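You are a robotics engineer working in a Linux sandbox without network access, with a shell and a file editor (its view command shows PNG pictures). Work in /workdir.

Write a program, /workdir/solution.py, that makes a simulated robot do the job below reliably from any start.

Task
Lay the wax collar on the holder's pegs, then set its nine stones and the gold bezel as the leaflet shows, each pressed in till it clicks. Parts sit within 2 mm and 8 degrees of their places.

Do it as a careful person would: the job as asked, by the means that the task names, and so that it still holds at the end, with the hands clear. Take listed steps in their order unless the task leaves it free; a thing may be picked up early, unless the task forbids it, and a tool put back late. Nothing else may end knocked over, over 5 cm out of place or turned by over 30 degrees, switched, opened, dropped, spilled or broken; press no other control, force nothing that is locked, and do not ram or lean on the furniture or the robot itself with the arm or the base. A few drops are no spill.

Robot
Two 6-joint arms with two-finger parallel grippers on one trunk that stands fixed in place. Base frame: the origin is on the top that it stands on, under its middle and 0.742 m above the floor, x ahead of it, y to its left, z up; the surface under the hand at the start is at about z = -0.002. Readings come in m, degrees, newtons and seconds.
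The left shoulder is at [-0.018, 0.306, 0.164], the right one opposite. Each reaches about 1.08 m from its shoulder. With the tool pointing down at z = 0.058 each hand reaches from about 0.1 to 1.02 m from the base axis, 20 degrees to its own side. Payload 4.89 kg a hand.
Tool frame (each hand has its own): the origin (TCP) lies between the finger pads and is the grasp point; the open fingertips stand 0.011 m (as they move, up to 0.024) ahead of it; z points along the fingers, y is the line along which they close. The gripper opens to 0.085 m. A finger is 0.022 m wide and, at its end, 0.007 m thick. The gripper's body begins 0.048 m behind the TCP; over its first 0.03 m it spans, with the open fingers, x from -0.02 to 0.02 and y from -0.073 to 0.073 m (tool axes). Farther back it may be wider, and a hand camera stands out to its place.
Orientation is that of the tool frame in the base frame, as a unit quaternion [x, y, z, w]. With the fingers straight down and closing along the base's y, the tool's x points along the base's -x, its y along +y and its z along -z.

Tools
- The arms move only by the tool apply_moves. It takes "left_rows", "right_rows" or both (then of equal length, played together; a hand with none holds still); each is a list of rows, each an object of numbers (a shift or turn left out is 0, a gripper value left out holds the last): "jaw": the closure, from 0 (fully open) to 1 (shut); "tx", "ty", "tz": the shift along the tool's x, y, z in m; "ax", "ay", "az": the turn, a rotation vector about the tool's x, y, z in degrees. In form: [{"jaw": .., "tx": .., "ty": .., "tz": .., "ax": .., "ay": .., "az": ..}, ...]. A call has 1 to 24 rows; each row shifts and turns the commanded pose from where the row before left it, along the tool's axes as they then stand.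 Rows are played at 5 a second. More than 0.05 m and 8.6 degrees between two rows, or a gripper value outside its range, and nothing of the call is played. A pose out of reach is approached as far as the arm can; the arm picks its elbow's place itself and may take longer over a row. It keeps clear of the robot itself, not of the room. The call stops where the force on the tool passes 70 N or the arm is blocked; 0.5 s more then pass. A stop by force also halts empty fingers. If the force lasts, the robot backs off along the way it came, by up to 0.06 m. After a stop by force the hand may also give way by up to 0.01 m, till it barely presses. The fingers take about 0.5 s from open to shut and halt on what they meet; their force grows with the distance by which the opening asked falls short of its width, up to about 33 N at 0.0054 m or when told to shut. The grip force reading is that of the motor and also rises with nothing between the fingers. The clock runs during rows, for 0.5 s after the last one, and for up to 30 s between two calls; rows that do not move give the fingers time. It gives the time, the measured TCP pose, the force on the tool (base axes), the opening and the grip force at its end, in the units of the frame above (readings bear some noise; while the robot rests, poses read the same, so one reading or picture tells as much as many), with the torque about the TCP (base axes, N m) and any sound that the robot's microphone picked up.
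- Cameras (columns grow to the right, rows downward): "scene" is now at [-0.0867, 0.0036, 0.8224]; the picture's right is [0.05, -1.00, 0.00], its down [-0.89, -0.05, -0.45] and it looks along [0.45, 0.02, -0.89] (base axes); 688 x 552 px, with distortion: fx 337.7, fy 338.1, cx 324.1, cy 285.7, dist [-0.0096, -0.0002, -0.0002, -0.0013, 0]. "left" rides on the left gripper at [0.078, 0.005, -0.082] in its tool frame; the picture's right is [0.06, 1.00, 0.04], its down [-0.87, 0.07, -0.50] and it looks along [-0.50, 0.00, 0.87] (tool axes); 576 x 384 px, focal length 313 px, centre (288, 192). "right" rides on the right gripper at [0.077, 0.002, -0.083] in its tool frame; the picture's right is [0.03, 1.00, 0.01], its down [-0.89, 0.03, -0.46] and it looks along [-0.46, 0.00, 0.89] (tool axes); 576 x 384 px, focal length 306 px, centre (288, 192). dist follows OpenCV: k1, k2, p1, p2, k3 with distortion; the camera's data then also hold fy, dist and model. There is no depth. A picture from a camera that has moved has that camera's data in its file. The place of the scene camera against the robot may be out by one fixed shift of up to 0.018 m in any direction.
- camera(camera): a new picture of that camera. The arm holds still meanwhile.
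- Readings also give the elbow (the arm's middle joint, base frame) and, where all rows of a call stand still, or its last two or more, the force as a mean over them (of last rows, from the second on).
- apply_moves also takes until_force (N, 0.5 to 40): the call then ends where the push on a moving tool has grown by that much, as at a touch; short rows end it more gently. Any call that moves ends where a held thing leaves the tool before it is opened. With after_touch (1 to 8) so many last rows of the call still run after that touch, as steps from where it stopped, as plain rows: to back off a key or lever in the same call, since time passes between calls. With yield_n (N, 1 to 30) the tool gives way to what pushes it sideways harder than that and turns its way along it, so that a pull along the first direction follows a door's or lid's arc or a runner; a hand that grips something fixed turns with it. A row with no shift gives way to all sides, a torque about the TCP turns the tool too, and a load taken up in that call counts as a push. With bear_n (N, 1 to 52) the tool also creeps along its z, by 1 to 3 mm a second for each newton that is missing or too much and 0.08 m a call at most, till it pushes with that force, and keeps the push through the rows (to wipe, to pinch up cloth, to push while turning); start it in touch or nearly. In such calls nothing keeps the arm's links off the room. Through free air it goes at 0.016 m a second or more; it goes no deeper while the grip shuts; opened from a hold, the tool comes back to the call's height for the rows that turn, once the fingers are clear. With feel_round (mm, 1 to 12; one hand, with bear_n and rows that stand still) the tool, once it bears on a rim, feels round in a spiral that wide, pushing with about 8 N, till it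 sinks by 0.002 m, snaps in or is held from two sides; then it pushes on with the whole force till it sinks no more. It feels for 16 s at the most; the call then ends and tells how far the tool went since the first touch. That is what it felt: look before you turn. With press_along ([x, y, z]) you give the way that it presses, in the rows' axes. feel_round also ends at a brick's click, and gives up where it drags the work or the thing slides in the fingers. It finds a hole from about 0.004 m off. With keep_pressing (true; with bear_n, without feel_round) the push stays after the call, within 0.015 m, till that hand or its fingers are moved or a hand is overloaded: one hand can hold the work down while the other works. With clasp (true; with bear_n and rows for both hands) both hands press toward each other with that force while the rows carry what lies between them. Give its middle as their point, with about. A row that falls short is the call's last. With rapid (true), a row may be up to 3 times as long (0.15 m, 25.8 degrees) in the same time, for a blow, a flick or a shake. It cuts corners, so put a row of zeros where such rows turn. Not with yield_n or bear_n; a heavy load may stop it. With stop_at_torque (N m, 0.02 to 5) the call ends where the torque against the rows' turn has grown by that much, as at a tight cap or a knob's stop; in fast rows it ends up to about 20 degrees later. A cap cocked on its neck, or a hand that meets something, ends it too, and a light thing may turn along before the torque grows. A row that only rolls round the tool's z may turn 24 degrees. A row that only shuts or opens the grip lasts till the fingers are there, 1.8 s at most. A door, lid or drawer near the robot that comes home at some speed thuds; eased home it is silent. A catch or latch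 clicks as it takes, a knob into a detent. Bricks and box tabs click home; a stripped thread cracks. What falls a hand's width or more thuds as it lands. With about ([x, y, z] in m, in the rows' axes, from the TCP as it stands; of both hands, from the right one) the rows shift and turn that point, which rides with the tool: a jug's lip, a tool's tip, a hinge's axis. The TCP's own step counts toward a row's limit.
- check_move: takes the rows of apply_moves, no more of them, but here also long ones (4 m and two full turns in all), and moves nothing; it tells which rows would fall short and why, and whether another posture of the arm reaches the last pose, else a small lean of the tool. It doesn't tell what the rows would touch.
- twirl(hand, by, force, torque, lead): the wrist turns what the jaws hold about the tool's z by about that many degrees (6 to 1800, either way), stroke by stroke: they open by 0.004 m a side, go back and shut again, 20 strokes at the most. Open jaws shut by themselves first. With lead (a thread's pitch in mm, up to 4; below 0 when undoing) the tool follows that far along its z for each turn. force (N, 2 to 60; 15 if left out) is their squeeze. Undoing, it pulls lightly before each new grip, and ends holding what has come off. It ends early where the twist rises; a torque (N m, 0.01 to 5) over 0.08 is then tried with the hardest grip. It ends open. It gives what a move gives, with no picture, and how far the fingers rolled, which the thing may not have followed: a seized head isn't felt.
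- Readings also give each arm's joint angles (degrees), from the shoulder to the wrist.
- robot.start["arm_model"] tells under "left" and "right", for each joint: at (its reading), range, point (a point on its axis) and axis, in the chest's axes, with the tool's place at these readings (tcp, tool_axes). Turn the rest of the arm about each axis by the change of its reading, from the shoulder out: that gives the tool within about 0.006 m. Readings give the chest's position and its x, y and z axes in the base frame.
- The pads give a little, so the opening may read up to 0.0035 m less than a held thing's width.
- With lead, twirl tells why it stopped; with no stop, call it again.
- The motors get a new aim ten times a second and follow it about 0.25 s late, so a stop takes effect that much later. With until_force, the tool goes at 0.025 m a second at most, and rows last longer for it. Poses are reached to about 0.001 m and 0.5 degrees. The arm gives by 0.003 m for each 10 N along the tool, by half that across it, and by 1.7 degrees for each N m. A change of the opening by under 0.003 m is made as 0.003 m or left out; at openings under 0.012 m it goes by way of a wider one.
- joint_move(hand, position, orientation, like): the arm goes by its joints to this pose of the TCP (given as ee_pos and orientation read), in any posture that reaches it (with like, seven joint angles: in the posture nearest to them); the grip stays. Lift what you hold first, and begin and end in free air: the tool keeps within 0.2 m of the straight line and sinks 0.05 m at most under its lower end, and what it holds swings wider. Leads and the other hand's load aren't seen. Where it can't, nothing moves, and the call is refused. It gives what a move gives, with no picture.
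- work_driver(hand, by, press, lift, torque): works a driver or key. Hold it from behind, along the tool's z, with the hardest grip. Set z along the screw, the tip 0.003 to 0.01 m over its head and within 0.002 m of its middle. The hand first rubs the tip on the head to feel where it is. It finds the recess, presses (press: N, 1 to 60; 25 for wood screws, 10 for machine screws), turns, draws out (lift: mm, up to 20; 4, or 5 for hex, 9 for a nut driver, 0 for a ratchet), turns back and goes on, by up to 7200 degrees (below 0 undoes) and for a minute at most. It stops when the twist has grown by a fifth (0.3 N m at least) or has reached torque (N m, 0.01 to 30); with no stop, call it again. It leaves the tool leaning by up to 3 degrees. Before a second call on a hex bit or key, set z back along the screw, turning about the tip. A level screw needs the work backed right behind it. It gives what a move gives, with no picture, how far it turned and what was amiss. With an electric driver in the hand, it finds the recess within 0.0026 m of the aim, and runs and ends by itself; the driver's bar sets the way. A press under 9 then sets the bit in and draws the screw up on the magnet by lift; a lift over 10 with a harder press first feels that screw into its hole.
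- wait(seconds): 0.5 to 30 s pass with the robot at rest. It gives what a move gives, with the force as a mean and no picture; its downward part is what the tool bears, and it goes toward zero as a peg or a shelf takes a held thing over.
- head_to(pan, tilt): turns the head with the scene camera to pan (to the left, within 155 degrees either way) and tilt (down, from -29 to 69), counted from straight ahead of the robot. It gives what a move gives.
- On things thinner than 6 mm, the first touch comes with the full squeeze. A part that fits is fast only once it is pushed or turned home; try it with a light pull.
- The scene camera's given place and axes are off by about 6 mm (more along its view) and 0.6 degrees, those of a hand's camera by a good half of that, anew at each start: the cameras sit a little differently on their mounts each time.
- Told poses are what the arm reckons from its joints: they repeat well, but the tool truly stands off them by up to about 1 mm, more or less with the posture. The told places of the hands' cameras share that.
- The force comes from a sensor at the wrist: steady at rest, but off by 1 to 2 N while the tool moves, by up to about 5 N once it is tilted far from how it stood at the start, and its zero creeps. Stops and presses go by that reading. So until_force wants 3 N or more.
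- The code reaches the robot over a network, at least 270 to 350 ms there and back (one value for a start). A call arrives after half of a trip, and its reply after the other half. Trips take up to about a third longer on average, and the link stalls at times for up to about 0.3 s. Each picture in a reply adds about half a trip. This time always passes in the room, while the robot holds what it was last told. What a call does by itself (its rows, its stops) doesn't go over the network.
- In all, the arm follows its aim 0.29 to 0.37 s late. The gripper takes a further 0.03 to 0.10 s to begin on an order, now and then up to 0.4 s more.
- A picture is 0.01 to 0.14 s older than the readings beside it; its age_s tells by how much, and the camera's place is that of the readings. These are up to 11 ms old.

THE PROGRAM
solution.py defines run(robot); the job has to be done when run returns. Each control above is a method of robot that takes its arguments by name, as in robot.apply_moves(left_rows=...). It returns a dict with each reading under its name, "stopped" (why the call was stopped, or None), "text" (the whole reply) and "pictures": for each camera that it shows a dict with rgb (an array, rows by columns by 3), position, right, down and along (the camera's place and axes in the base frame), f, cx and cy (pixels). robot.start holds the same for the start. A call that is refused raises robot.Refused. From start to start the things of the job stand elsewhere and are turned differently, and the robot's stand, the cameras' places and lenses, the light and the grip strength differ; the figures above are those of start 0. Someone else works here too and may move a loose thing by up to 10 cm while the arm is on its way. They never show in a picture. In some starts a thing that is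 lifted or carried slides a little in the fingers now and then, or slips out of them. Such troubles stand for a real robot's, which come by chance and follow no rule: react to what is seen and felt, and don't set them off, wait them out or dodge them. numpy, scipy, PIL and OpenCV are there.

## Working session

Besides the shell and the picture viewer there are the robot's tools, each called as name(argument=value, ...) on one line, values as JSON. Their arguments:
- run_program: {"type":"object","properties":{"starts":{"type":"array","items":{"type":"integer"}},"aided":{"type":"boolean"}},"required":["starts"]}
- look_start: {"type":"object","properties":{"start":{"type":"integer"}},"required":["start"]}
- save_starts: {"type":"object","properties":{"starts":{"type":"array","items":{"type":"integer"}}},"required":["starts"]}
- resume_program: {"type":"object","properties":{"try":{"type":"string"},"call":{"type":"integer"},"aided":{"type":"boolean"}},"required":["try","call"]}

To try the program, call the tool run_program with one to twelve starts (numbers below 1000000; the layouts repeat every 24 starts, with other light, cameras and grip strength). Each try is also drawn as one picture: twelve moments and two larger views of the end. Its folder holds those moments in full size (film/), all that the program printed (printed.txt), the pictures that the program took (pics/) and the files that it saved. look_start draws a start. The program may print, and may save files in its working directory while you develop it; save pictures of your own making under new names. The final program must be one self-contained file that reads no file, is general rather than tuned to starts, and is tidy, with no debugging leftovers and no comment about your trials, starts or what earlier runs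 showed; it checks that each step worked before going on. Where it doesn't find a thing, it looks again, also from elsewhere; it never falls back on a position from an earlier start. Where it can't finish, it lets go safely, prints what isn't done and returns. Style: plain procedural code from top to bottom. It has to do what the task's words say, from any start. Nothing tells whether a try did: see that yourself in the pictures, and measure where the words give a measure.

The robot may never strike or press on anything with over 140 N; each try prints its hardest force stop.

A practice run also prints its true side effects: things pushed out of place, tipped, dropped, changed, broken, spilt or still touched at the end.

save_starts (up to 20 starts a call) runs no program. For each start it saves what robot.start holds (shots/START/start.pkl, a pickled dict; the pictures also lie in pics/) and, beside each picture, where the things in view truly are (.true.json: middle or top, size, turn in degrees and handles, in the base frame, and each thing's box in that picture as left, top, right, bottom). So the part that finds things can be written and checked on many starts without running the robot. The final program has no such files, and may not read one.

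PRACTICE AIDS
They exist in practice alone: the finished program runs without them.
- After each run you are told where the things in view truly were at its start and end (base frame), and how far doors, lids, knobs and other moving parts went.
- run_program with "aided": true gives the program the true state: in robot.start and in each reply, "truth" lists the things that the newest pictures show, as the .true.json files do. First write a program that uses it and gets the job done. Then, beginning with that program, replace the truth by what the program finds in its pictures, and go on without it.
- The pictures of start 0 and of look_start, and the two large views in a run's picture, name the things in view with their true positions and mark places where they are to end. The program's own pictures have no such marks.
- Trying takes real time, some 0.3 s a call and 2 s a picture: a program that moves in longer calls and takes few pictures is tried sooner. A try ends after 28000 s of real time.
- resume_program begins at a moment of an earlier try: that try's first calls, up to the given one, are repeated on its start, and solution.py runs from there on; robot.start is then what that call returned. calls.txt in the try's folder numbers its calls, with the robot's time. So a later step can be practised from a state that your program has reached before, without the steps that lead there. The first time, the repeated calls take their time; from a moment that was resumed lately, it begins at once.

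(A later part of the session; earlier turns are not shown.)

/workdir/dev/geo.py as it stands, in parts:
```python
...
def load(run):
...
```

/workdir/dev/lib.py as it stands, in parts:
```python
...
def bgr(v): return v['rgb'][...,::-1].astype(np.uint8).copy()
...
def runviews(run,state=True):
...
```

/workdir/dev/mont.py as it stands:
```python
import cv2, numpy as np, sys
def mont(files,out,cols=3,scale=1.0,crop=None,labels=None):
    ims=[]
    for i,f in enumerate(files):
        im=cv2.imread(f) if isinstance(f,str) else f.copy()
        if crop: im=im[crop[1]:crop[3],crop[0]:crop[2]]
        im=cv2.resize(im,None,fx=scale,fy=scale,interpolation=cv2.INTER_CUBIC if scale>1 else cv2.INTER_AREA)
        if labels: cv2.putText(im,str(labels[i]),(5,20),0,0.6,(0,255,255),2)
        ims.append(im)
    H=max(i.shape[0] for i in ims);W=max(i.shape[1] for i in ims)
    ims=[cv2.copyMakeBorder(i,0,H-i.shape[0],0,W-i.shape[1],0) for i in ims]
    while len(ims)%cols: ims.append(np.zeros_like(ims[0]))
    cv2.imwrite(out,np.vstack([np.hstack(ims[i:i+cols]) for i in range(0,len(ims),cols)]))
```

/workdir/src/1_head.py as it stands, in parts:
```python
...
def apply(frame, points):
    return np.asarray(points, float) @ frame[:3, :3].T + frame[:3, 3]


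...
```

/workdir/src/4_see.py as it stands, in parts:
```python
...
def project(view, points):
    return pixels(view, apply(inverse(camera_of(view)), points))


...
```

```bash
cd /workdir; grep -v "travel.*True\|look_at.*view\|glide.*True\|open_to([a-z]* 0)" runs/022_start0/trace.txt | cut -c1-175 | sed -n 60,200p
```

```text
 142   spot_parts((view) gold bezel [..]) -> ((0.98 [564.0, -302.0, 6.26]))
 145   fit_part((view view) gold bezel [564.0, -302.0, 6.26]) -> {pose:<564.3 -301.5 -2.2 y95.5 t0.0> scale:0.99 match:0.85}
 145  take_part(right gold bezel <564.3 -301.5 -2.2 y95.5 t0.0> view) -> <0.2 0.0 26.4 y179.9 t0.1>
 145   open_to(right 41.22) -> None | <588.8 -307.6 115.4 y161.0 t24.8> F[-0.3, 0.5, 0.5] op40.7 g0.0  
 151   fit_outline((view) outline <564.3 -301.5 -2.2 y95.5 t0.0>) -> {pose:<564.3 -301.4 -2.3 y95.3 t0.0> scale:0.99 match:0.89}
 152   lower_until_touch(right <564.3 -301.4 24.0 y-84.7 t0.0> 0) -> 0.10
 155  press_in(right gold bezel <271.6 11.2 29.6 y-89.0 t0.0> 0.00 <0.2 0.0 26.4 y179.9 t0.1>) -> True
 157   grip_as_seen(right gold bezel <0.2 0.0 26.4 y179.9 t0.1>) -> <0.2 0.0 26.4 y179.9 t0.1>
 158    fit_outline((view) outline <272.7 11.9 47.3 y91.0 t0.0>) -> {pose:<272.7 12.3 47.1 y91.0 t0.3> scale:0.99 match:0.53}
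 158    fit_outline((view) outline <272.7 11.9 47.3 y91.0 t0.0>) -> {pose:<274.4 14.3 47.0 y88.1 t11.0> scale:0.99 match:0.59}
 159   lower_until_touch(right <271.6 11.0 56.0 y-89.0 t0.1> 4) -> 2.83
 159    glide(right <271.6 11.0 52.0 y-89.0 t0.1> 1.50 until_force=3) -> False | <271.4 11.7 58.8 y-89.0 t0.2> F[0.3, -0.2, 1.5] op34.9 g32.6  d): the force on the tool change
 160   press(right 26 feel_round=3) -> True | <271.1 10.3 57.0 y-89.3 t1.8> F[0.4, 0.2, 1.0] op34.9 g32.8 snap d): it sank and bears again, or is held from two
 161  open_to(right 39.90) -> None | <271.1 10.3 56.9 y-89.3 t1.8> F[0.2, -0.1, 0.0] op40.0 g0.0  
 163 set_part(square stone 20.20 <0.1 -0.1 -0.0 y0.1 t0.0>) -> True
 163  check_sighting(square stone [450.0, -282.0, 6.26]) -> (right <449.6 -283.6 -1.6 y37.0 t0.0> view)
 167   spot_parts((view) square stone [..]) -> ((0.75 [452.0, -284.0, 6.26]))
 170   fit_part((view view) square stone [452.0, -284.0, 6.26]) -> {pose:<449.6 -283.6 -1.6 y37.0 t0.0> scale:0.99 match:0.94}
 170  take_part(right square stone <449.6 -283.6 -1.6 y37.0 t0.0> view) -> <-0.1 -0.0 27.3 y180.0 t0.1>
 170   open_to(right 20.45) -> None | <449.4 -281.8 88.3 y-89.3 t24.9> F[-0.1, -0.4, -0.7] op20.0 g0.0  
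 175   fit_outline((view) outline <449.6 -283.6 -1.6 y37.0 t0.0>) -> {pose:<449.8 -283.3 -1.7 y36.6 t0.0> scale:0.99 match:0.95}
 176   lower_until_touch(right <449.8 -283.3 25.7 y-143.4 t0.0> 0) -> -0.25
 179  press_in(right square stone <277.5 -19.0 29.6 y-89.0 t0.0> 20.20 <-0.1 -0.0 27.3 y180.0 t0.1>) -> False
 181   grip_as_seen(right square stone <-0.1 -0.0 27.3 y180.0 t0.1>) -> <1.1 -0.2 27.6 y179.9 t12.5>
 182    fit_outline((view) outline <277.3 -18.9 47.3 y91.0 t0.1>) -> {pose:<277.3 -18.8 47.2 y91.0 t0.1> scale:0.99 match:0.60}
 182    fit_outline((view) outline <277.3 -18.9 47.3 y91.0 t0.1>) -> {pose:<277.1 -17.7 47.0 y91.1 t12.4> scale:0.99 match:0.91}
 182  put_down(right square stone <-0.1 -0.0 27.3 y180.0 t0.1>) -> [342.0, 192.0, 3.76]
 185   lower_until_touch(right <342.0 192.1 26.1 y-89.0 t0.0> 5) -> -0.30
 185    glide(right <342.0 192.1 21.1 y-89.0 t0.0> 1.50 until_force=3) -> False | <342.4 191.7 25.8 y-89.0 t0.1> F[0.0, 0.3, 0.8] op14.0 g33.3  nd): the force on the tool chan
 186   open_to(right 22.00) -> None | <342.4 191.7 25.8 y-89.0 t0.2> F[0.1, 0.3, 0.5] op22.0 g0.1  
 188  check_sighting(square stone [342.0, 192.0, 3.76]) -> (right <342.3 191.2 -1.8 y91.3 t0.0> view)
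 192   spot_parts((view) square stone [..]) -> ((0.74 [345.0, 192.0, 6.26]))
 195   fit_part((view view) square stone [345.0, 192.0, 6.26]) -> {pose:<342.3 191.2 -1.8 y91.3 t0.0> scale:0.99 match:0.96}
 195  take_part(right square stone <342.3 191.2 -1.8 y91.3 t0.0> view) -> <-0.3 -0.0 27.1 y-179.8 t0.2>
 195   open_to(right 20.45) -> None | <342.7 194.4 88.8 y-88.9 t24.8> F[0.3, -0.6, -1.3] op20.0 g0.1  
 200   fit_outline((view) outline <342.3 191.2 -1.8 y91.3 t0.0>) -> {pose:<342.5 191.4 -1.9 y91.4 t0.0> scale:0.99 match:0.92}
 201   lower_until_touch(right <342.5 191.4 25.5 y-88.6 t0.0> 0) -> -0.53
 204  press_in(right square stone <277.5 -19.0 29.6 y-89.0 t0.0> 20.20 <-0.3 -0.0 27.1 y-179.8 t0.2>) -> True
 206   grip_as_seen(right square stone <-0.3 -0.0 27.1 y-179.8 t0.2>) -> <-0.3 -0.0 27.1 y-179.8 t0.2>
 207    fit_outline((view) outline <277.7 -19.1 47.1 y91.0 t0.2>) -> {pose:<277.7 -19.0 47.0 y91.0 t0.1> scale:0.99 match:0.56}
 207    fit_outline((view) outline <277.7 -19.1 47.1 y91.0 t0.2>) -> {pose:<277.6 -18.2 46.8 y91.0 t8.9> scale:0.99 match:0.72}
 208   lower_until_touch(right <277.4 -18.6 56.7 y-88.7 t0.2> 4) -> 1.45
 208    glide(right <277.4 -18.6 52.7 y-88.7 t0.2> 1.50 until_force=3) -> False | <277.6 -18.6 58.2 y-88.8 t0.2> F[0.1, 0.0, 0.4] op14.0 g33.1  d): the force on the tool chang
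 209   press(right 16) -> True | <277.3 -18.1 56.8 y-88.8 t0.0> F[-2.2, -2.6, 10.8] op14.0 g32.5 snap 
 210  open_to(right 19.00) -> None | <277.3 -18.1 56.9 y-88.8 t0.2> F[0.0, -0.4, -0.1] op18.8 g0.0  
 212 set_part(square stone -20.20 <0.1 -0.1 -0.0 y0.1 t0.0>) -> True
 212  check_sighting(square stone [198.0, -230.0, 6.26]) -> (right <198.4 -231.0 -2.0 y26.6 t0.0> view)
 216   spot_parts((view) square stone [..]) -> ((0.74 [198.0, -233.0, 6.26]))
 219   fit_part((view view) square stone [198.0, -233.0, 6.26]) -> {pose:<198.4 -231.0 -2.0 y26.6 t0.0> scale:0.99 match:0.91}
 219  take_part(right square stone <198.4 -231.0 -2.0 y26.6 t0.0> view) -> <0.4 -0.0 27.1 y-90.2 t12.0>
 219   open_to(right 20.45) -> None | <194.7 -232.6 88.4 y-48.9 t24.9> F[0.3, -0.2, -0.1] op20.0 g0.0  
 220   travel(right <198.4 -231.0 47.5 y-63.4 t0.0>) -> False | <194.7 -232.6 88.4 y-48.9 t24.9> F[0.3, -0.2, -0.1] op20.0 g0.0  
 243   travel(right <198.4 -231.0 47.5 y26.6 t0.0>) -> False | <194.7 -232.6 88.4 y-48.9 t24.9> F[0.3, -0.2, -0.1] op20.0 g0.0  
 259   travel(right <198.4 -231.0 47.5 y116.6 t0.0>) -> False | <194.7 -232.6 88.4 y-48.9 t24.9> F[0.3, -0.2, -0.1] op20.0 g0.0  
 282   travel(right <197.0 -228.3 47.5 y-63.4 t0.0>) -> False | <194.7 -232.6 88.4 y-48.9 t24.9> F[0.3, -0.2, -0.1] op20.0 g0.0  
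 305   travel(right <199.7 -233.6 47.5 y-63.4 t0.0>) -> False | <194.7 -232.6 88.4 y-48.9 t24.9> F[0.3, -0.2, -0.1] op20.0 g0.0  
 328   travel(right <201.1 -229.6 47.5 y26.6 t0.0>) -> False | <194.7 -232.6 88.4 y-48.9 t24.9> F[0.3, -0.2, -0.1] op20.0 g0.0  
 351   travel(right <195.7 -232.3 47.5 y26.6 t0.0>) -> False | <194.7 -232.6 88.4 y-48.9 t24.9> F[0.3, -0.2, -0.1] op20.0 g0.0  
 367   travel(right <197.0 -228.3 47.5 y116.6 t0.0>) -> False | <194.7 -232.6 88.4 y-48.9 t24.9> F[0.3, -0.2, -0.1] op20.0 g0.0  
 390   travel(right <199.7 -233.6 47.5 y116.6 t0.0>) -> False | <194.7 -232.6 88.4 y-48.9 t24.9> F[0.3, -0.2, -0.1] op20.0 g0.0  
 417   fit_outline((view) outline <198.4 -231.0 -2.0 y26.6 t0.0>) -> {pose:<198.2 -230.7 -2.1 y26.2 t0.0> scale:0.99 match:0.88}
 418   lower_until_touch(right <196.0 -226.3 24.8 y-63.8 t12.0> 0) -> -0.35
 421  put_down(right square stone <0.4 -0.0 27.1 y-90.2 t12.0>) -> [342.0, 192.0, 3.76]
 424   lower_until_touch(right <339.7 196.7 25.4 y-64.0 t12.0> 5) -> -0.76
 424    glide(right <339.7 196.7 20.4 y-64.0 t12.0> 1.50 until_force=3) -> False | <340.0 196.6 24.6 y-64.0 t11.8> F[0.1, 0.3, 0.4] op14.0 g33.3  nd): the force on the tool ch
 425   open_to(right 22.00) -> None | <340.0 196.6 24.5 y-64.0 t11.8> F[0.3, 0.3, -0.3] op22.0 g0.0  
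 427  check_sighting(square stone [342.0, 192.0, 3.76]) -> (right <342.1 192.4 -1.3 y25.5 t0.0> view)
 431   spot_parts((view) square stone [..]) -> ((0.75 [345.0, 192.0, 6.26]))
 434   fit_part((view view) square stone [345.0, 192.0, 6.26]) -> {pose:<342.1 192.4 -1.3 y25.5 t0.0> scale:0.99 match:0.88}
 434  take_part(right square stone <342.1 192.4 -1.3 y25.5 t0.0> view) -> <0.1 0.0 27.4 y-90.2 t0.1>
 434   open_to(right 20.45) -> None | <341.7 192.9 88.6 y-64.0 t25.1> F[0.2, -0.4, -1.1] op20.0 g0.1  
 439   fit_outline((view) outline <342.1 192.4 -1.3 y25.5 t0.0>) -> {pose:<341.9 192.7 -1.4 y25.0 t0.0> scale:0.99 match:0.80}
 440   lower_until_touch(right <341.9 192.7 26.0 y-65.0 t0.0> 0) -> -0.12
 443  press_in(right square stone <276.4 41.5 29.6 y-89.0 t0.0> -20.20 <0.1 0.0 27.4 y-90.2 t0.1>) -> True
 445   grip_as_seen(right square stone <0.1 0.0 27.4 y-90.2 t0.1>) -> <0.1 0.0 27.4 y-90.2 t0.1>
 446    fit_outline((view) outline <276.3 41.3 47.5 y1.1 t0.3>) -> {pose:<276.3 41.4 47.4 y1.0 t0.3> scale:0.99 match:0.77}
 446    fit_outline((view) outline <276.3 41.3 47.5 y1.1 t0.3>) -> {pose:<276.3 41.6 47.7 y-1.0 t4.9> scale:0.99 match:0.85}
 447   lower_until_touch(right <276.5 41.4 57.1 y-89.2 t0.1> 4) -> 2.04
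 447    glide(right <276.5 41.4 53.1 y-89.2 t0.1> 1.50 until_force=3) -> False | <276.4 41.8 59.1 y-89.1 t0.2> F[-0.1, 0.2, -0.1] op14.0 g32.5  d): the force on the tool chang
 448   press(right 16) -> True | <276.6 41.8 57.5 y-89.1 t0.2> F[-2.6, -3.0, 16.1] op14.0 g32.8 snap 
 449  open_to(right 19.00) -> None | <276.6 41.8 57.5 y-89.1 t0.2> F[0.1, 0.2, 0.1] op18.8 g0.0  
 451 set_part(small oval stone 37.45 <0.1 -0.1 -0.0 y0.1 t0.0>) -> True
 451  check_sighting(small oval stone [208.0, -110.0, 6.26]) -> (right <209.7 -109.7 -2.2 y108.3 t0.0> view)
 455   spot_parts((view) small oval stone [..]) -> ((0.76 [213.0, -109.0, 6.26]))
 458   fit_part((view view) small oval stone [213.0, -109.0, 6.26]) -> {pose:<209.7 -109.7 -2.2 y108.3 t0.0> scale:0.99 match:0.92}
 458  take_part(right small oval stone <209.7 -109.7 -2.2 y108.3 t0.0> view) -> <-0.1 0.0 27.2 y179.6 t0.2>
 458   open_to(right 23.12) -> None | <210.2 -106.4 88.8 y-88.7 t24.9> F[0.2, -0.3, -0.7] op22.8 g0.2  
 463   fit_outline((view) outline <209.7 -109.7 -2.2 y108.3 t0.0>) -> {pose:<209.6 -109.4 -2.4 y108.3 t0.0> scale:0.99 match:0.79}
 464   lower_until_touch(right <209.6 -109.4 25.0 y-71.7 t0.0> 0) -> -0.33
 467  press_in(right small oval stone <290.6 -41.7 29.6 y-89.0 t0.0> 37.45 <-0.1 0.0 27.2 y179.6 t0.2>) -> False
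 469   grip_as_seen(right small oval stone <-0.1 0.0 27.2 y179.6 t0.2>) -> <-0.1 0.0 27.2 y179.6 t0.2>
 470    fit_outline((view) outline <290.7 -41.3 47.7 y91.0 t0.3>) -> {pose:<290.7 -41.1 47.6 y91.0 t0.3> scale:0.99 match:0.88}
 470    fit_outline((view) outline <290.7 -41.3 47.7 y91.0 t0.3>) -> {pose:<290.9 -41.3 47.2 y90.2 t4.2> scale:0.99 match:0.94}
 471   lower_until_touch(right <290.6 -41.6 56.8 y-89.3 t0.2> 4) -> 1.22
 471    glide(right <290.6 -41.6 52.8 y-89.3 t0.2> 1.50 until_force=3) -> False | <290.7 -41.7 58.0 y-89.4 t0.0> F[-0.4, 0.0, 0.3] op16.4 g32.9  d): the force on the tool chan
 472   press(right 16) -> False | <290.4 -41.3 57.4 y-89.4 t0.2> F[-3.9, -3.8, 17.0] op16.4 g33.1  
 473   press(right 26) -> False | <290.3 -41.2 56.9 y-89.4 t0.2> F[-5.9, -5.4, 24.7] op16.4 g32.9  
 474   press(right 26 feel_round=3) -> False | <288.1 -41.7 57.3 y-87.7 t1.4> F[1.2, 0.5, 1.3] op16.4 g32.7  d): the force on the tool passed its limit at 70
 475   press(right 38) -> False | <289.0 -41.3 56.6 y-87.6 t1.3> F[-5.6, -5.6, 36.0] op16.4 g32.6  
 476   press(right 52) -> False | <289.2 -41.1 56.4 y-87.6 t1.4> F[-6.6, -6.3, 51.6] op16.4 g32.5  
 477   glide(right <289.2 -41.1 72.4 y-87.6 t1.4> 5.00) -> False | <289.1 -41.3 56.9 y-87.7 t1.6> F[1.1, 0.9, 8.2] op16.4 g31.7  
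 478   grip_as_seen(right small oval stone <-0.1 0.0 27.2 y179.6 t0.2>) -> <-0.1 0.0 27.2 y179.6 t0.2>
 479    fit_outline((view) outline <289.6 -40.8 29.7 y92.6 t1.7>) -> {pose:<289.6 -41.0 29.9 y92.7 t1.7> scale:0.99 match:0.75}
 479    fit_outline((view) outline <289.6 -40.8 29.7 y92.6 t1.7>) -> {pose:<289.9 -40.7 30.3 y93.1 t6.9> scale:0.99 match:0.91}
 480   lower_until_touch(right <290.6 -41.6 56.8 y-89.3 t0.2> 4) -> 0.52
 480    glide(right <290.6 -41.6 52.8 y-89.3 t0.2> 1.50 until_force=3) -> False | <290.0 -41.7 57.3 y-89.4 t0.5> F[-0.5, 0.3, 0.8] op16.4 g32.4  d): the force on the tool chan
 481   press(right 16) -> False | <290.2 -41.3 57.0 y-89.4 t0.5> F[-3.8, -3.3, 17.0] op16.4 g33.0  
 482   press(right 26) -> False | <290.2 -41.4 57.0 y-89.4 t0.3> F[-5.8, -1.7, 25.1] op16.4 g33.0  
 483   press(right 26 feel_round=4) -> False | <289.2 -40.3 57.0 y-89.4 t0.5> F[-0.5, -0.8, 4.2] op16.4 g33.1  d): the force on the tool passed its limit at 70
 484   press(right 38) -> False | <289.5 -40.2 56.7 y-89.2 t0.6> F[-6.6, -6.9, 35.9] op16.4 g32.9  
 485   press(right 52) -> False | <289.6 -40.2 56.6 y-89.2 t0.5> F[-10.1, -10.1, 52.3] op16.4 g32.4  
 486   glide(right <289.6 -40.2 72.6 y-89.2 t0.5> 5.00) -> False | <289.7 -40.0 56.8 y-89.4 t0.6> F[1.6, -1.5, 8.2] op16.4 g33.0  
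 487   grip_as_seen(right small oval stone <-0.1 0.0 27.2 y179.6 t0.2>) -> <-0.4 -0.0 26.8 y-180.0 t5.6>
 488    fit_outline((view) outline <289.7 -40.4 29.6 y91.0 t0.4>) -> {pose:<289.8 -40.5 29.8 y91.0 t0.4> scale:0.99 match:0.48}
 488    fit_outline((view) outline <289.7 -40.4 29.6 y91.0 t0.4>) -> {pose:<289.7 -40.6 30.0 y90.6 t5.1> scale:0.99 match:0.83}
 489   lower_until_touch(right <290.1 -38.8 56.2 y-88.9 t5.6> 4) -> 1.05
 489    glide(right <290.1 -38.8 52.2 y-88.9 t5.6> 1.50 until_force=3) -> False | <289.6 -39.0 57.3 y-88.8 t5.3> F[0.2, 0.3, 0.5] op16.4 g32.4  d): the force on the tool chang
 490   press(right 16) -> False | <289.9 -38.8 56.8 y-88.7 t5.4> F[-3.0, -4.0, 16.9] op16.4 g32.7  
 491   press(right 26) -> False | <289.7 -38.8 56.7 y-88.7 t5.4> F[-4.7, -5.6, 25.0] op16.4 g32.6  
 492   press(right 26 feel_round=5) -> False | <289.4 -40.3 57.2 y-89.5 t4.6> F[-0.7, 0.4, 3.4] op16.4 g32.6  d): it sank and bears again, or is held from two
 493   press(right 38) -> False | <289.8 -39.9 56.7 y-89.4 t4.6> F[-5.5, -6.6, 36.3] op16.4 g33.5  
 494   press(right 52) -> False | <289.8 -39.8 56.5 y-89.4 t4.5> F[-9.3, -7.3, 52.7] op16.4 g33.1  
 495   glide(right <289.8 -39.8 72.5 y-89.4 t4.5> 5.00) -> False | <289.7 -39.8 56.8 y-89.4 t4.4> F[0.7, 1.6, 8.8] op16.4 g32.8  
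 496  put_down(right small oval stone <-0.1 0.0 27.2 y179.6 t0.2>) -> [342.0, 192.0, 3.76]
 499   lower_until_touch(right <342.0 192.2 25.9 y-89.4 t0.2> 5) -> -2.03
 499    glide(right <342.0 192.2 20.9 y-89.4 t0.2> 1.50 until_force=3) -> False | <342.7 191.9 23.9 y-89.5 t0.4> F[-0.3, 0.6, 1.0] op16.4 g32.7  nd): the force on the tool cha
 500   open_to(right 24.40) -> None | <342.7 191.8 23.9 y-89.5 t0.4> F[-0.5, 0.6, 0.6] op24.4 g0.0  
 502  check_sighting(small oval stone [342.0, 192.0, 3.76]) -> (right <343.0 191.4 -0.8 y92.1 t0.0> view)
 506   spot_parts((view) small oval stone [..]) -> ((0.80 [346.0, 192.0, 6.26]))
 509   fit_part((view view) small oval stone [346.0, 192.0, 6.26]) -> {pose:<343.0 191.4 -0.8 y92.1 t0.0> scale:0.99 match:0.92}
 509  take_part(right small oval stone <343.0 191.4 -0.8 y92.1 t0.0> view) -> <0.6 0.0 27.7 y179.9 t0.1>
 509   open_to(right 23.12) -> None | <343.6 194.2 89.1 y-89.7 t25.2> F[0.4, -0.1, -1.5] op22.8 g0.1  
 514   fit_outline((view) outline <343.0 191.4 -0.8 y92.1 t0.0>) -> {pose:<342.9 191.9 -0.9 y92.2 t0.0> scale:0.99 match:0.66}
 515   lower_until_touch(right <342.9 191.9 26.5 y-87.8 t0.0> 0) -> 0.25
 518  press_in(right small oval stone <290.6 -41.7 29.6 y-89.0 t0.0> 37.45 <0.6 0.0 27.7 y179.9 t0.1>) -> True
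 520   grip_as_seen(right small oval stone <0.6 0.0 27.7 y179.9 t0.1>) -> <0.6 0.0 27.7 y179.9 t0.1>
 521    fit_outline((view) outline <291.3 -41.8 47.7 y91.2 t0.4>) -> {pose:<291.3 -41.6 47.5 y91.3 t0.4> scale:0.99 match:0.79}
 521    fit_outline((view) outline <291.3 -41.8 47.7 y91.2 t0.4>) -> {pose:<291.5 -41.9 47.2 y90.8 t7.9> scale:0.99 match:0.96}
 522   lower_until_touch(right <290.6 -42.3 57.4 y-89.1 t0.1> 4) -> 2.24
 522    glide(right <290.6 -42.3 53.4 y-89.1 t0.1> 1.50 until_force=3) -> False | <289.9 -42.0 59.6 y-88.9 t0.2> F[-0.4, -0.4, 0.6] op16.4 g33.2  d): the force on the tool cha
 523   press(right 16) -> True | <290.2 -41.6 58.5 y-89.0 t0.2> F[-3.9, -3.1, 16.9] op16.4 g33.1 snap 
```

```bash
cd /workdir; grep -v "travel.*True\|look_at.*view\|glide.*True\|open_to([a-z]* 0)\|spot_parts\|until_force\|travel.*False" runs/022_start0/trace.txt | awk '$1>=524' | cut -c1-165 | grep -v "fit_part\|open_to(.*g0"; cd dev; python - <<'E'
from lib import *
L=pickle.load(open('/workdir/runs/022_start0/log.pkl','rb'))
for i in (220,221,222,243,259,412,413): print(i,L[i][0],L[i][2]['text'][:700] if isinstance(L[i][2],dict) else L[i][2]);print()
E
```

```text
 526 set_part(small oval stone -37.45 <0.1 -0.1 -0.0 y0.1 t0.0>) -> True
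 526  check_sighting(small oval stone [130.0, -206.0, 6.26]) -> (right <127.9 -208.1 -3.7 y-33.3 t0.0> view)
 560  take_part(right small oval stone <127.9 -208.1 -3.7 y-33.3 t0.0> view) -> <1.1 0.0 28.6 y-90.1 t12.0>
 565   fit_outline((view) outline <127.9 -208.1 -3.7 y-33.3 t0.0>) -> {pose:<127.8 -207.9 -3.8 y-33.4 t0.0> scale:0.99 match:0.75}
 566   lower_until_touch(right <130.5 -203.8 23.2 y-123.4 t12.0> 0) -> 1.15
 569  put_down(right small oval stone <1.1 0.0 28.6 y-90.1 t12.0>) -> [342.0, 192.0, 3.76]
 572   lower_until_touch(right <341.0 196.7 27.0 y-78.5 t12.0> 5) -> -2.60
 575  check_sighting(small oval stone [342.0, 192.0, 3.76]) -> (right <341.3 193.1 -2.1 y9.9 t0.0> view)
 582  take_part(right small oval stone <341.3 193.1 -2.1 y9.9 t0.0> view) -> <0.5 -0.0 26.8 y-0.0 t0.2>
 587   fit_outline((view) outline <341.3 193.1 -2.1 y9.9 t0.0>) -> {pose:<341.1 193.2 -2.2 y9.8 t0.0> scale:0.99 match:0.64}
 588   lower_until_touch(right <341.1 193.2 25.2 y9.8 t0.0> 0) -> -0.60
 591  press_in(right small oval stone <288.7 64.7 29.6 y-89.0 t0.0> -37.45 <0.5 -0.0 26.8 y-0.0 t0.2>) -> True
 593   grip_as_seen(right small oval stone <0.5 -0.0 26.8 y-0.0 t0.2>) -> <0.5 -0.0 26.8 y-0.0 t0.2>
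 594    fit_outline((view) outline <288.9 64.8 48.1 y91.1 t0.5>) -> {pose:<288.9 64.8 48.0 y91.2 t0.5> scale:0.99 match:0.97}
 594    fit_outline((view) outline <288.9 64.8 48.1 y91.1 t0.5>) -> {pose:<289.0 64.8 47.9 y91.6 t1.2> scale:0.99 match:0.98}
 595   lower_until_touch(right <288.7 65.2 56.4 y91.0 t0.2> 4) -> 1.09
 596   press(right 16) -> True | <289.0 65.6 56.7 y91.0 t0.1> F[-2.7, -3.8, 15.8] op16.4 g32.7 snap 
 599 set_part(round stone 53.70 <0.1 -0.1 -0.0 y0.1 t0.0>) -> True
 599  check_sighting(round stone [422.0, -244.0, 6.26]) -> (right <421.1 -243.1 -2.0 y-0.0 t0.0> view)
 606  take_part(right round stone <421.1 -243.1 -2.0 y-0.0 t0.0> view) -> None
 611   fit_outline((view) outline <421.1 -243.1 -2.0 y-0.0 t0.0>) -> {pose:<421.1 -243.1 -2.0 y-0.0 t0.0> scale:0.99 match:0.00}
 611  check_sighting(round stone [421.08, -243.13, 2.55]) -> None
 619  check_sighting(round stone [507.08, -252.13, 6.26]) -> (right <505.9 -252.0 -1.5 y-0.0 t0.0> view)
 625  take_part(right round stone <505.9 -252.0 -1.5 y-0.0 t0.0> view) -> <0.2 -0.0 27.1 y-149.9 t0.1>
 630   fit_outline((view) outline <505.9 -252.0 -1.5 y-0.0 t0.0>) -> {pose:<506.5 -252.0 -1.7 y-0.0 t0.0> scale:0.99 match:0.83}
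 631   lower_until_touch(right <506.5 -252.0 25.8 y-150.0 t0.0> 0) -> -0.39
 634  press_in(right round stone <308.5 -58.7 29.6 y-89.0 t0.0> 53.70 <0.2 -0.0 27.1 y-149.9 t0.1>) -> True
 637   grip_as_seen(right round stone <0.2 -0.0 27.1 y-149.9 t0.1>) -> <0.2 -0.0 27.1 y-149.9 t0.1>
 638    fit_outline((view) outline <308.1 -58.5 48.2 y114.7 t0.3>) -> {pose:<308.1 -58.5 48.2 y114.7 t0.3> scale:0.99 match:0.82}
 638    fit_outline((view) outline <308.1 -58.5 48.2 y114.7 t0.3>) -> {pose:<307.6 -57.8 48.8 y115.7 t4.9> scale:0.99 match:0.88}
 639   lower_until_touch(right <308.6 -58.8 56.7 y-35.3 t0.1> 4) -> 1.88
 640   press(right 16) -> False | <307.9 -58.5 58.5 y-35.2 t0.2> F[-6.8, -3.5, 15.3] op12.7 g32.6  
 641   press(right 26) -> False | <307.6 -58.5 57.5 y-35.2 t0.2> F[-9.5, -5.3, 24.8] op12.7 g32.4  
 642   press(right 26 feel_round=3) -> True | <306.4 -59.9 57.1 y-35.1 t2.9> F[0.5, 0.7, 2.9] op12.7 g32.7 snap d): it sank and bears again, or is held from two
 645 set_part(round stone -53.70 <0.1 -0.1 -0.0 y0.1 t0.0>) -> True
 645  check_sighting(round stone [178.0, -294.0, 6.26]) -> (left <178.4 -296.0 -1.0 y-0.0 t0.0> view)
 654  take_part(left round stone <178.4 -296.0 -1.0 y-0.0 t0.0> view) -> <-0.9 0.0 27.5 y-14.9 t0.4>
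 659   fit_outline((view) outline <178.4 -296.0 -1.0 y-0.0 t0.0>) -> {pose:<178.8 -296.5 -1.0 y-0.0 t0.0> scale:0.99 match:0.92}
 660   lower_until_touch(left <178.8 -296.5 26.5 y-15.0 t0.0> 0) -> -0.02
 663  press_in(left round stone <307.8 82.0 29.8 y-89.2 t0.0> -53.70 <-0.9 0.0 27.5 y-14.9 t0.4>) -> False
 665   grip_as_seen(left round stone <-0.9 0.0 27.5 y-14.9 t0.4>) -> <0.8 -0.2 25.9 y-13.3 t17.1>
 666    fit_outline((view) outline <308.6 81.7 47.8 y52.0 t0.3>) -> {pose:<308.7 81.7 47.8 y52.0 t0.3> scale:0.99 match:0.51}
 666    fit_outline((view) outline <308.6 81.7 47.8 y52.0 t0.3>) -> {pose:<307.4 80.6 49.4 y50.3 t17.7> scale:0.99 match:0.90}
 666  put_down(left round stone <-0.9 0.0 27.5 y-14.9 t0.4>) -> [342.0, 192.0, 3.76]
 669   lower_until_touch(left <341.4 191.6 26.2 y37.1 t0.3> 5) -> 0.05
 672  check_sighting(round stone [342.0, 192.0, 3.76]) -> (left <340.9 192.0 -1.8 y-0.0 t0.0> view)
 679  take_part(left round stone <340.9 192.0 -1.8 y-0.0 t0.0> view) -> <-0.0 -0.0 27.0 y45.0 t0.1>
 684   fit_outline((view) outline <340.9 192.0 -1.8 y-0.0 t0.0>) -> {pose:<341.3 192.4 -1.7 y-0.0 t0.0> scale:0.99 match:0.96}
 685   lower_until_touch(left <341.3 192.4 25.8 y45.0 t0.0> 0) -> -0.45
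 688  press_in(left round stone <307.8 82.0 29.8 y-89.2 t0.0> -53.70 <-0.0 -0.0 27.0 y45.0 t0.1>) -> True
 690   grip_as_seen(left round stone <-0.0 -0.0 27.0 y45.0 t0.1>) -> <-0.0 -0.0 27.0 y45.0 t0.1>
 691    fit_outline((view) outline <307.5 82.1 48.2 y-7.6 t0.3>) -> {pose:<307.7 82.2 48.3 y-7.6 t0.3> scale:0.99 match:0.89}
 691    fit_outline((view) outline <307.5 82.1 48.2 y-7.6 t0.3>) -> {pose:<309.3 82.7 48.8 y-7.6 t6.8> scale:0.99 match:0.78}
 692   lower_until_touch(left <307.7 82.0 56.8 y37.1 t0.1> 4) -> 2.50
 693   press(left 16) -> False | <306.8 82.5 58.5 y36.9 t0.2> F[-8.5, 4.1, 17.9] op12.7 g33.3  
 694   press(left 26) -> False | <306.6 82.5 58.1 y36.9 t0.2> F[-10.7, 5.6, 25.0] op13.2 g32.5  
 695   press(left 26 feel_round=3) -> False | <305.8 82.3 57.1 y37.0 t1.2> F[-0.4, 0.9, 2.2] op12.7 g32.6  ): it sank and bears again, or is held from two 
 696   press(left 38) -> True | <305.8 82.1 56.8 y36.8 t1.2> F[-7.8, 6.6, 37.0] op12.7 g32.9 snap 
 698  glide(left <305.8 82.1 86.8 y36.8 t1.2> 8.00) -> False | <305.3 82.3 73.8 y37.0 t1.2> F[-0.8, 0.4, 0.1] op17.6 g0.1  
 699 set_part(small round stone 68.80 <0.1 -0.1 -0.0 y0.1 t0.0>) -> True
 699  check_sighting(small round stone [152.0, -44.0, 6.26]) -> (left <152.0 -44.0 -0.9 y-0.0 t0.0> view)
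 706  take_part(left small round stone <152.0 -44.0 -0.9 y-0.0 t0.0> view) -> <-0.1 -0.0 27.4 y74.8 t0.2>
 711   fit_outline((view) outline <152.0 -44.0 -0.9 y-0.0 t0.0>) -> {pose:<152.5 -43.5 -0.7 y-0.0 t0.0> scale:0.99 match:0.71}
 712   lower_until_touch(left <152.5 -43.5 26.8 y75.0 t0.0> 0) -> -0.14
 715  press_in(left small round stone <329.9 -69.8 29.8 y-89.2 t0.0> 68.80 <-0.1 -0.0 27.4 y74.8 t0.2>) -> True
 717   grip_as_seen(left small round stone <-0.1 -0.0 27.4 y74.8 t0.2>) -> <-0.1 -0.0 27.4 y74.8 t0.2>
 718    fit_outline((view) outline <329.7 -69.8 47.8 y-95.2 t0.1>) -> {pose:<329.7 -69.8 47.8 y-95.2 t0.2> scale:0.99 match:0.81}
 718    fit_outline((view) outline <329.7 -69.8 47.8 y-95.2 t0.1>) -> {pose:<333.7 -73.3 48.3 y-94.8 t9.1> scale:0.99 match:0.61}
 719   lower_until_touch(left <329.8 -69.8 57.2 y-20.4 t0.2> 4) -> 3.25
 720   press(left 26 feel_round=3) -> True | <328.6 -69.3 58.5 y-20.3 t1.7> F[-1.3, 0.6, 1.7] op10.8 g32.4 snap ): it sank and bears again, or is held from two 
 723 set_part(small round stone -68.80 <0.1 -0.1 -0.0 y0.1 t0.0>) -> True
 723  check_sighting(small round stone [430.0, -120.0, 6.26]) -> (right <429.7 -119.9 -1.8 y-0.0 t0.0> view)
 732  take_part(right small round stone <429.7 -119.9 -1.8 y-0.0 t0.0> view) -> <0.0 -0.0 27.3 y-74.7 t0.1>
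 737   fit_outline((view) outline <429.7 -119.9 -1.8 y-0.0 t0.0>) -> {pose:<429.6 -119.5 -1.8 y-0.0 t0.0> scale:0.99 match:0.98}
 738   lower_until_touch(right <429.6 -119.5 25.7 y-75.0 t0.0> 0) -> -0.22
 741  press_in(right small round stone <326.0 93.8 29.6 y-89.0 t0.0> -68.80 <0.0 -0.0 27.3 y-74.7 t0.1>) -> True
 744   grip_as_seen(right small round stone <0.0 -0.0 27.3 y-74.7 t0.1>) -> <0.0 -0.0 27.3 y-74.7 t0.1>
 745    fit_outline((view) outline <326.1 94.2 47.7 y96.9 t0.3>) -> {pose:<326.0 94.1 47.6 y96.9 t0.3> scale:0.99 match:0.05}
 745    fit_outline((view) outline <326.1 94.2 47.7 y96.9 t0.3>) -> {pose:<326.8 98.7 48.2 y97.6 t6.5> scale:0.99 match:0.53}
 746   lower_until_touch(right <326.0 93.7 56.9 y22.2 t0.1> 4) -> 3.18
 747   press(right 26 feel_round=3) -> True | <325.1 92.5 58.9 y22.4 t2.3> F[0.0, 0.2, 2.6] op10.8 g32.7 snap d): it sank and bears again, or is held from two
220 check_move right hand would fall short: row 12 (row 12: the arm would meet the robot's body; short by 0.021 m and 0.0 degrees; no clear posture reaches the last pose from here; it does with the tool turned by [-7.0, 13.0, 0.0] degrees about the base axes)

221 check_move right hand would fall short: row 19 (row 19: the arm would meet the robot's body; short by 0.021 m and 0.0 degrees; no clear posture reaches the last pose from here; it does with the tool turned by [-7.0, 13.0, 0.0] degrees about the base axes)

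222 check_move right hand would fall short: row 15 (row 15: the arm would meet the robot's body; short by 0.021 m and 0.0 degrees; no clear posture reaches the last pose from here; it does with the tool turned by [-7.0, 13.0, 0.0] degrees about the base axes)

243 check_move right hand would fall short: row 20 (row 20: the arm would meet the robot's body; short by 0.019 m and 0.0 degrees; no clear posture reaches the last pose from here; it does with the tool turned by [-13.0, -7.0, 0.0] degrees about the base axes)

259 check_move right hand would fall short: row 24 (row 24: the arm would meet the robot's body; short by 0.021 m and 0.0 degrees; no clear posture reaches the last pose from here; it does with the tool turned by [7.0, -13.0, 0.0] degrees about the base axes)

412 check_move right hand would fall short: row 24 (row 24: the arm would meet the robot's body; short by 0.021 m and 0.0 degrees; no clear posture reaches the last pose from here; it does with the tool turned by [7.0, -13.0, 0.0] degrees about the base axes)

413 check_move every row is in reach
```

```bash
cd /workdir; awk '$1>=112 && $1<=140' runs/022_start0/trace.txt | grep -v "look_at\|spot_parts" | cut -c1-175; cd dev; python - <<'E'
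from lib import *
L=pickle.load(open('/workdir/runs/022_start0/log.pkl','rb'))
print([(i,l[0],l[2].get('heard')) for i,l in enumerate(L) if isinstance(l[2],dict) and l[2].get('heard')])
print(L[134][2].keys()); 
for i,l in enumerate(L):
    if l[0]=='camera': print(l[2].keys(), l[2]['text'][:300]);break
for i in (474,483): print(L[i][2]['text'][:900])
E
```

```text
 114   fit_part((view view) large oval stone [343.0, -304.0, 6.26]) -> {pose:<341.0 -302.0 0.7 y28.1 t0.0> scale:0.99 match:0.52}
 114    travel(right <346.5 -299.9 88.8 y71.3 t20.0>) -> True | <346.1 -299.7 88.2 y71.4 t19.9> F[-0.2, 0.1, 0.9] op0.0 g27.0  
 118   fit_part((view view view) large oval stone [343.0, -304.0, 6.26]) -> {pose:<338.5 -301.5 3.5 y27.0 t0.0> scale:0.99 match:0.67}
 118    travel(right <339.1 -300.6 88.6 y161.3 t20.0>) -> True | <339.7 -299.7 88.3 y161.4 t20.1> F[-0.1, -0.2, 0.3] op0.0 g26.3  
 121   fit_part((view view view view) large oval stone [343.0, -304.0, 6.26]) -> {pose:<338.3 -301.5 3.7 y28.0 t0.0> scale:0.99 match:0.70}
 121  take_part(right large oval stone <338.3 -301.5 3.7 y28.0 t0.0> view) -> <0.3 0.0 27.1 y90.1 t0.0>
 121   open_to(right 24.80) -> None | <339.7 -299.8 88.3 y161.4 t20.1> F[-0.1, -0.1, 0.2] op24.8 g0.1  
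 122   travel(right <338.3 -301.5 53.0 y118.0 t0.0>) -> True | <337.3 -302.4 53.1 y118.2 t0.0> F[-0.2, -0.4, 0.3] op24.8 g0.0  
 125   fit_outline((view) outline <338.3 -301.5 3.7 y28.0 t0.0>) -> {pose:<338.3 -301.7 3.6 y28.0 t0.0> scale:0.99 match:0.57}
 125   glide(right <338.3 -301.7 39.9 y118.0 t0.0> 8.00) -> True | <339.2 -301.1 40.0 y118.2 t0.0> F[-0.4, -0.4, 0.9] op24.8 g0.1  
 126   lower_until_touch(right <338.3 -301.7 30.9 y118.0 t0.0> 0) -> -0.30
 126    glide(right <338.3 -301.7 30.9 y118.0 t0.0> 1.50 until_force=3) -> True | <337.3 -302.0 30.6 y118.2 t0.0> F[0.0, -0.1, 0.7] op24.8 g0.1  
 127   open_to(right 0) -> None | <337.3 -302.0 30.7 y118.2 t0.0> F[-0.1, -0.2, 0.8] op18.3 g32.7  
 128   glide(right <337.4 -302.2 55.8 y118.1 t0.0> 8.00) -> True | <337.4 -301.9 55.4 y118.2 t0.0> F[-0.1, -0.2, -0.3] op18.3 g33.2  
 129  press_in(right large oval stone <271.6 11.2 29.6 y-89.0 t0.0> 0.00 <0.3 0.0 27.1 y90.1 t0.0>) -> True
 129   travel(right <271.3 11.2 74.8 y-178.8 t0.0>) -> True | <272.6 10.5 74.3 y-179.1 t0.3> F[-0.2, 0.1, 0.2] op18.3 g32.8  
 131   grip_as_seen(right large oval stone <0.3 0.0 27.1 y90.1 t0.0>) -> <0.3 0.0 27.1 y90.1 t0.0>
 132    fit_outline((view) outline <272.7 10.6 47.2 y90.8 t0.3>) -> {pose:<272.8 10.6 47.1 y90.9 t0.3> scale:0.99 match:0.85}
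 132    fit_outline((view) outline <272.7 10.6 47.2 y90.8 t0.3>) -> {pose:<273.1 10.8 47.3 y94.0 t3.8> scale:0.99 match:0.91}
 132   glide(right <271.3 11.2 62.8 y-178.8 t0.0> 8.00) -> True | <271.6 11.6 62.3 y-179.1 t0.3> F[0.4, -0.1, 0.6] op18.3 g33.1  
 133   lower_until_touch(right <271.3 11.2 56.8 y-178.8 t0.0> 4) -> 0.95
 133    glide(right <271.3 11.2 52.8 y-178.8 t0.0> 1.50 until_force=3) -> False | <271.9 11.5 57.7 y-179.1 t0.4> F[-0.1, -0.2, 0.8] op18.3 g32.9  d): the force on the tool cha
 134   press(right 16) -> False | <272.2 11.9 57.3 y-179.1 t0.4> F[-2.5, -3.2, 15.8] op18.3 g32.7  
 135   press(right 26) -> True | <272.0 11.7 56.5 y-179.1 t0.2> F[-5.1, -6.5, 24.8] op18.3 g33.2 snap 
 136  open_to(right 23.30) -> None | <271.8 11.6 57.5 y-179.1 t0.4> F[-0.5, 0.1, 0.3] op23.2 g0.1 pop 
 137  glide(right <272.0 11.7 86.5 y-179.1 t0.2> 8.00) -> False | <272.0 11.8 76.7 y-179.1 t0.4> F[0.0, -0.5, -0.2] op23.2 g0.0  
 138 set_part(gold bezel 0.00 <0.1 -0.1 -0.0 y0.1 t0.0>) -> True
 138  check_sighting(gold bezel [560.0, -296.0, 6.26]) -> (right <564.3 -301.5 -2.2 y95.5 t0.0> view)
 138    open_to(right 0) -> None | <272.0 11.6 77.2 y-179.1 t0.4> F[0.0, -0.3, 0.1] op0.0 g24.9  
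 139    travel(right <511.9 -277.0 75.8 y160.9 t15.0>) -> True | <512.5 -276.5 76.0 y161.0 t14.8> F[0.0, -0.4, 0.6] op0.0 g24.5  
[(135, 'apply_moves', 'snap'), (136, 'apply_moves', 'pop'), (160, 'apply_moves', 'snap'), (209, 'apply_moves', 'snap'), (448, 'apply_moves', 'snap'), (523, 'apply_moves', 'snap'), (596, 'apply_moves', 'snap'), (642, 'apply_moves', 'snap'), (696, 'apply_moves', 'snap'), (697, 'apply_moves', 'pop'), (720, 'apply_moves', 'snap'), (747, 'apply_moves', 'snap')]
dict_keys(['stopped', 'text', 'clock', 'left_ee_pos', 'left_orientation', 'left_ft_force', 'left_mean force', 'left_wrist_torque', 'left_opening', 'left_gripper_force', 'left_joint angles', 'left_elbow', 'right_ee_pos', 'right_orientation', 'right_ft_force', 'right_mean force', 'right_wrist_torque', 'right_opening', 'right_gripper_force', 'right_joint angles', 'right_elbow', "right joints allow a turn about the tool's z of", 'chest position', 'chest axes', 'head pan, tilt', 'truth', 'pictures'])
dict_keys(['stopped', 'text', 'taken', 'truth', 'pictures']) taken
clock: 632.0
left_ee_pos: [0.1, 0.1319, 0.6999]
left_orientation: [-0.001, 1.0, -0.002, -0.001]
left_ft_force: [-0.8, 0.8, -0.1]
left_mean force: [-0.61, 0.62, 0.02]
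left_wrist_torque: [-0.12, -0.12, 0.0]
left_opening: 0.0
left_gripper_force: 23.9
left_joint angles: [54.5, -1.8, 0.0, 27.6, 25.9, 89.8, 54.6]
left_elbow: [0.0461, 0.427, 0.5889]
right_ee_pos: [0.2881, -0.0417, 0.0573]
right_orientation: [0.693, 0.721, 0.012, -0.001]
right_ft_force: [1.2, 0.5, 1.3]
right_mean force: [-0.42, 0.59, 9.22]
right_wrist_torque: [0.01, -0.1, 0.01]
right_opening: 0.0164
right_gripper_force: 32.7
right_joint angles: [41.1, 6.8, 0.0, 130.8, 139.0, 89.8, 128.8]
right_elbow: [0.0929, -0.3819, 0.5861]
right joints allow a turn about the tool's z of: [40.0, -300.0]
the right tool went since the first touch: [-0.002, -0.0005, 0.0003]
chest position: [0.0001, 0.0001, 0.1641]
chest axes: [[1.0, 0.0, 0.0], [0
clock: 648.1
left_ee_pos: [0.1, 0.1319, 0.6999]
left_orientation: [-0.001, 1.0, -0.002, -0.001]
left_ft_force: [-0.8, 0.6, 0.0]
left_mean force: [-0.85, 0.57, 0.05]
left_wrist_torque: [-0.1, -0.12, 0.01]
left_opening: 0.0
left_gripper_force: 23.5
left_joint angles: [54.5, -1.8, 0.0, 27.6, 25.9, 89.8, 54.6]
left_elbow: [0.0461, 0.427, 0.5889]
right_ee_pos: [0.2892, -0.0403, 0.057]
right_orientation: [0.703, 0.711, -0.003, 0.003]
right_ft_force: [-0.5, -0.8, 4.2]
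right_mean force: [-1.59, 1.19, 10.67]
right_wrist_torque: [0.01, -0.04, 0.01]
right_opening: 0.0164
right_gripper_force: 33.1
right_joint angles: [41.5, 7.6, 0.0, 129.2, 136.4, 90.3, 130.8]
right_elbow: [0.0969, -0.3781, 0.5852]
right joints allow a turn about the tool's z of: [40.0, -300.0]
the right tool went since the first touch: [-0.0013, 0.0011, 0.0002]
chest position: [0.0001, 0.0001, 0.1641]
chest axes: [[1.0, 0.0, 0.0], 
```

```bash
cd /workdir/dev; cat mont.py; python - <<'E'
from lib import *
V=runviews('022*')
print([v['n'] for v in V])
ims=[]
for v in V:
    if v['n'] in (131,132,133,157,181,469,478,665,744):
        p=project(v,apply(v['tool'],(0,0,27))).astype(int)
        im=bgr(v)[max(0,p[1]-75):p[1]+75,p[0]-100:p[0]+100]
        ims.append(cv2.resize(im,(600,450),interpolation=cv2.INTER_CUBIC)); print(v['n'],p)
while len(ims)%3: ims.append(ims[0]*0)
cv2.imwrite('/workdir/view/a.png',np.vstack([np.hstack(ims[i:i+3]) for i in range(0,len(ims),3)]))
E
```

```text
import cv2, numpy as np, sys
def mont(files,out,cols=3,scale=1.0,crop=None,labels=None):
    ims=[]
    for i,f in enumerate(files):
        im=cv2.imread(f) if isinstance(f,str) else f.copy()
        if crop: im=im[crop[1]:crop[3],crop[0]:crop[2]]
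        im=cv2.resize(im,None,fx=scale,fy=scale,interpolation=cv2.INTER_CUBIC if scale>1 else cv2.INTER_AREA)
        if labels: cv2.putText(im,str(labels[i]),(5,20),0,0.6,(0,255,255),2)
        ims.append(im)
    H=max(i.shape[0] for i in ims);W=max(i.shape[1] for i in ims)
    ims=[cv2.copyMakeBorder(i,0,H-i.shape[0],0,W-i.shape[1],0) for i in ims]
    while len(ims)%cols: ims.append(np.zeros_like(ims[0]))
    cv2.imwrite(out,np.vstack([np.hstack(ims[i:i+cols]) for i in range(0,len(ims),cols)]))
[8, 11, 14, 17, 23, 26, 29, 32, 36, 39, 42, 45, 49, 52, 60, 63, 66, 69, 73, 76, 79, 82, 88, 94, 103, 107, 110, 113, 117, 120, 124, 131, 141, 144, 150, 157, 166, 169, 174, 181, 191, 194, 199, 206, 215, 218, 416, 430, 433, 438, 445, 454, 457, 462, 469, 478, 487, 505, 508, 513, 520, 556, 559, 564, 578, 581, 586, 593, 602, 605, 610, 614, 618, 621, 624, 629, 637, 650, 653, 658, 665, 675, 678, 683, 690, 702, 705, 710, 717, 728, 731, 736, 744]
131 [279 233]
157 [278 233]
181 [278 233]
469 [278 233]
478 [278 233]
665 [269 223]
744 [279 232]
```

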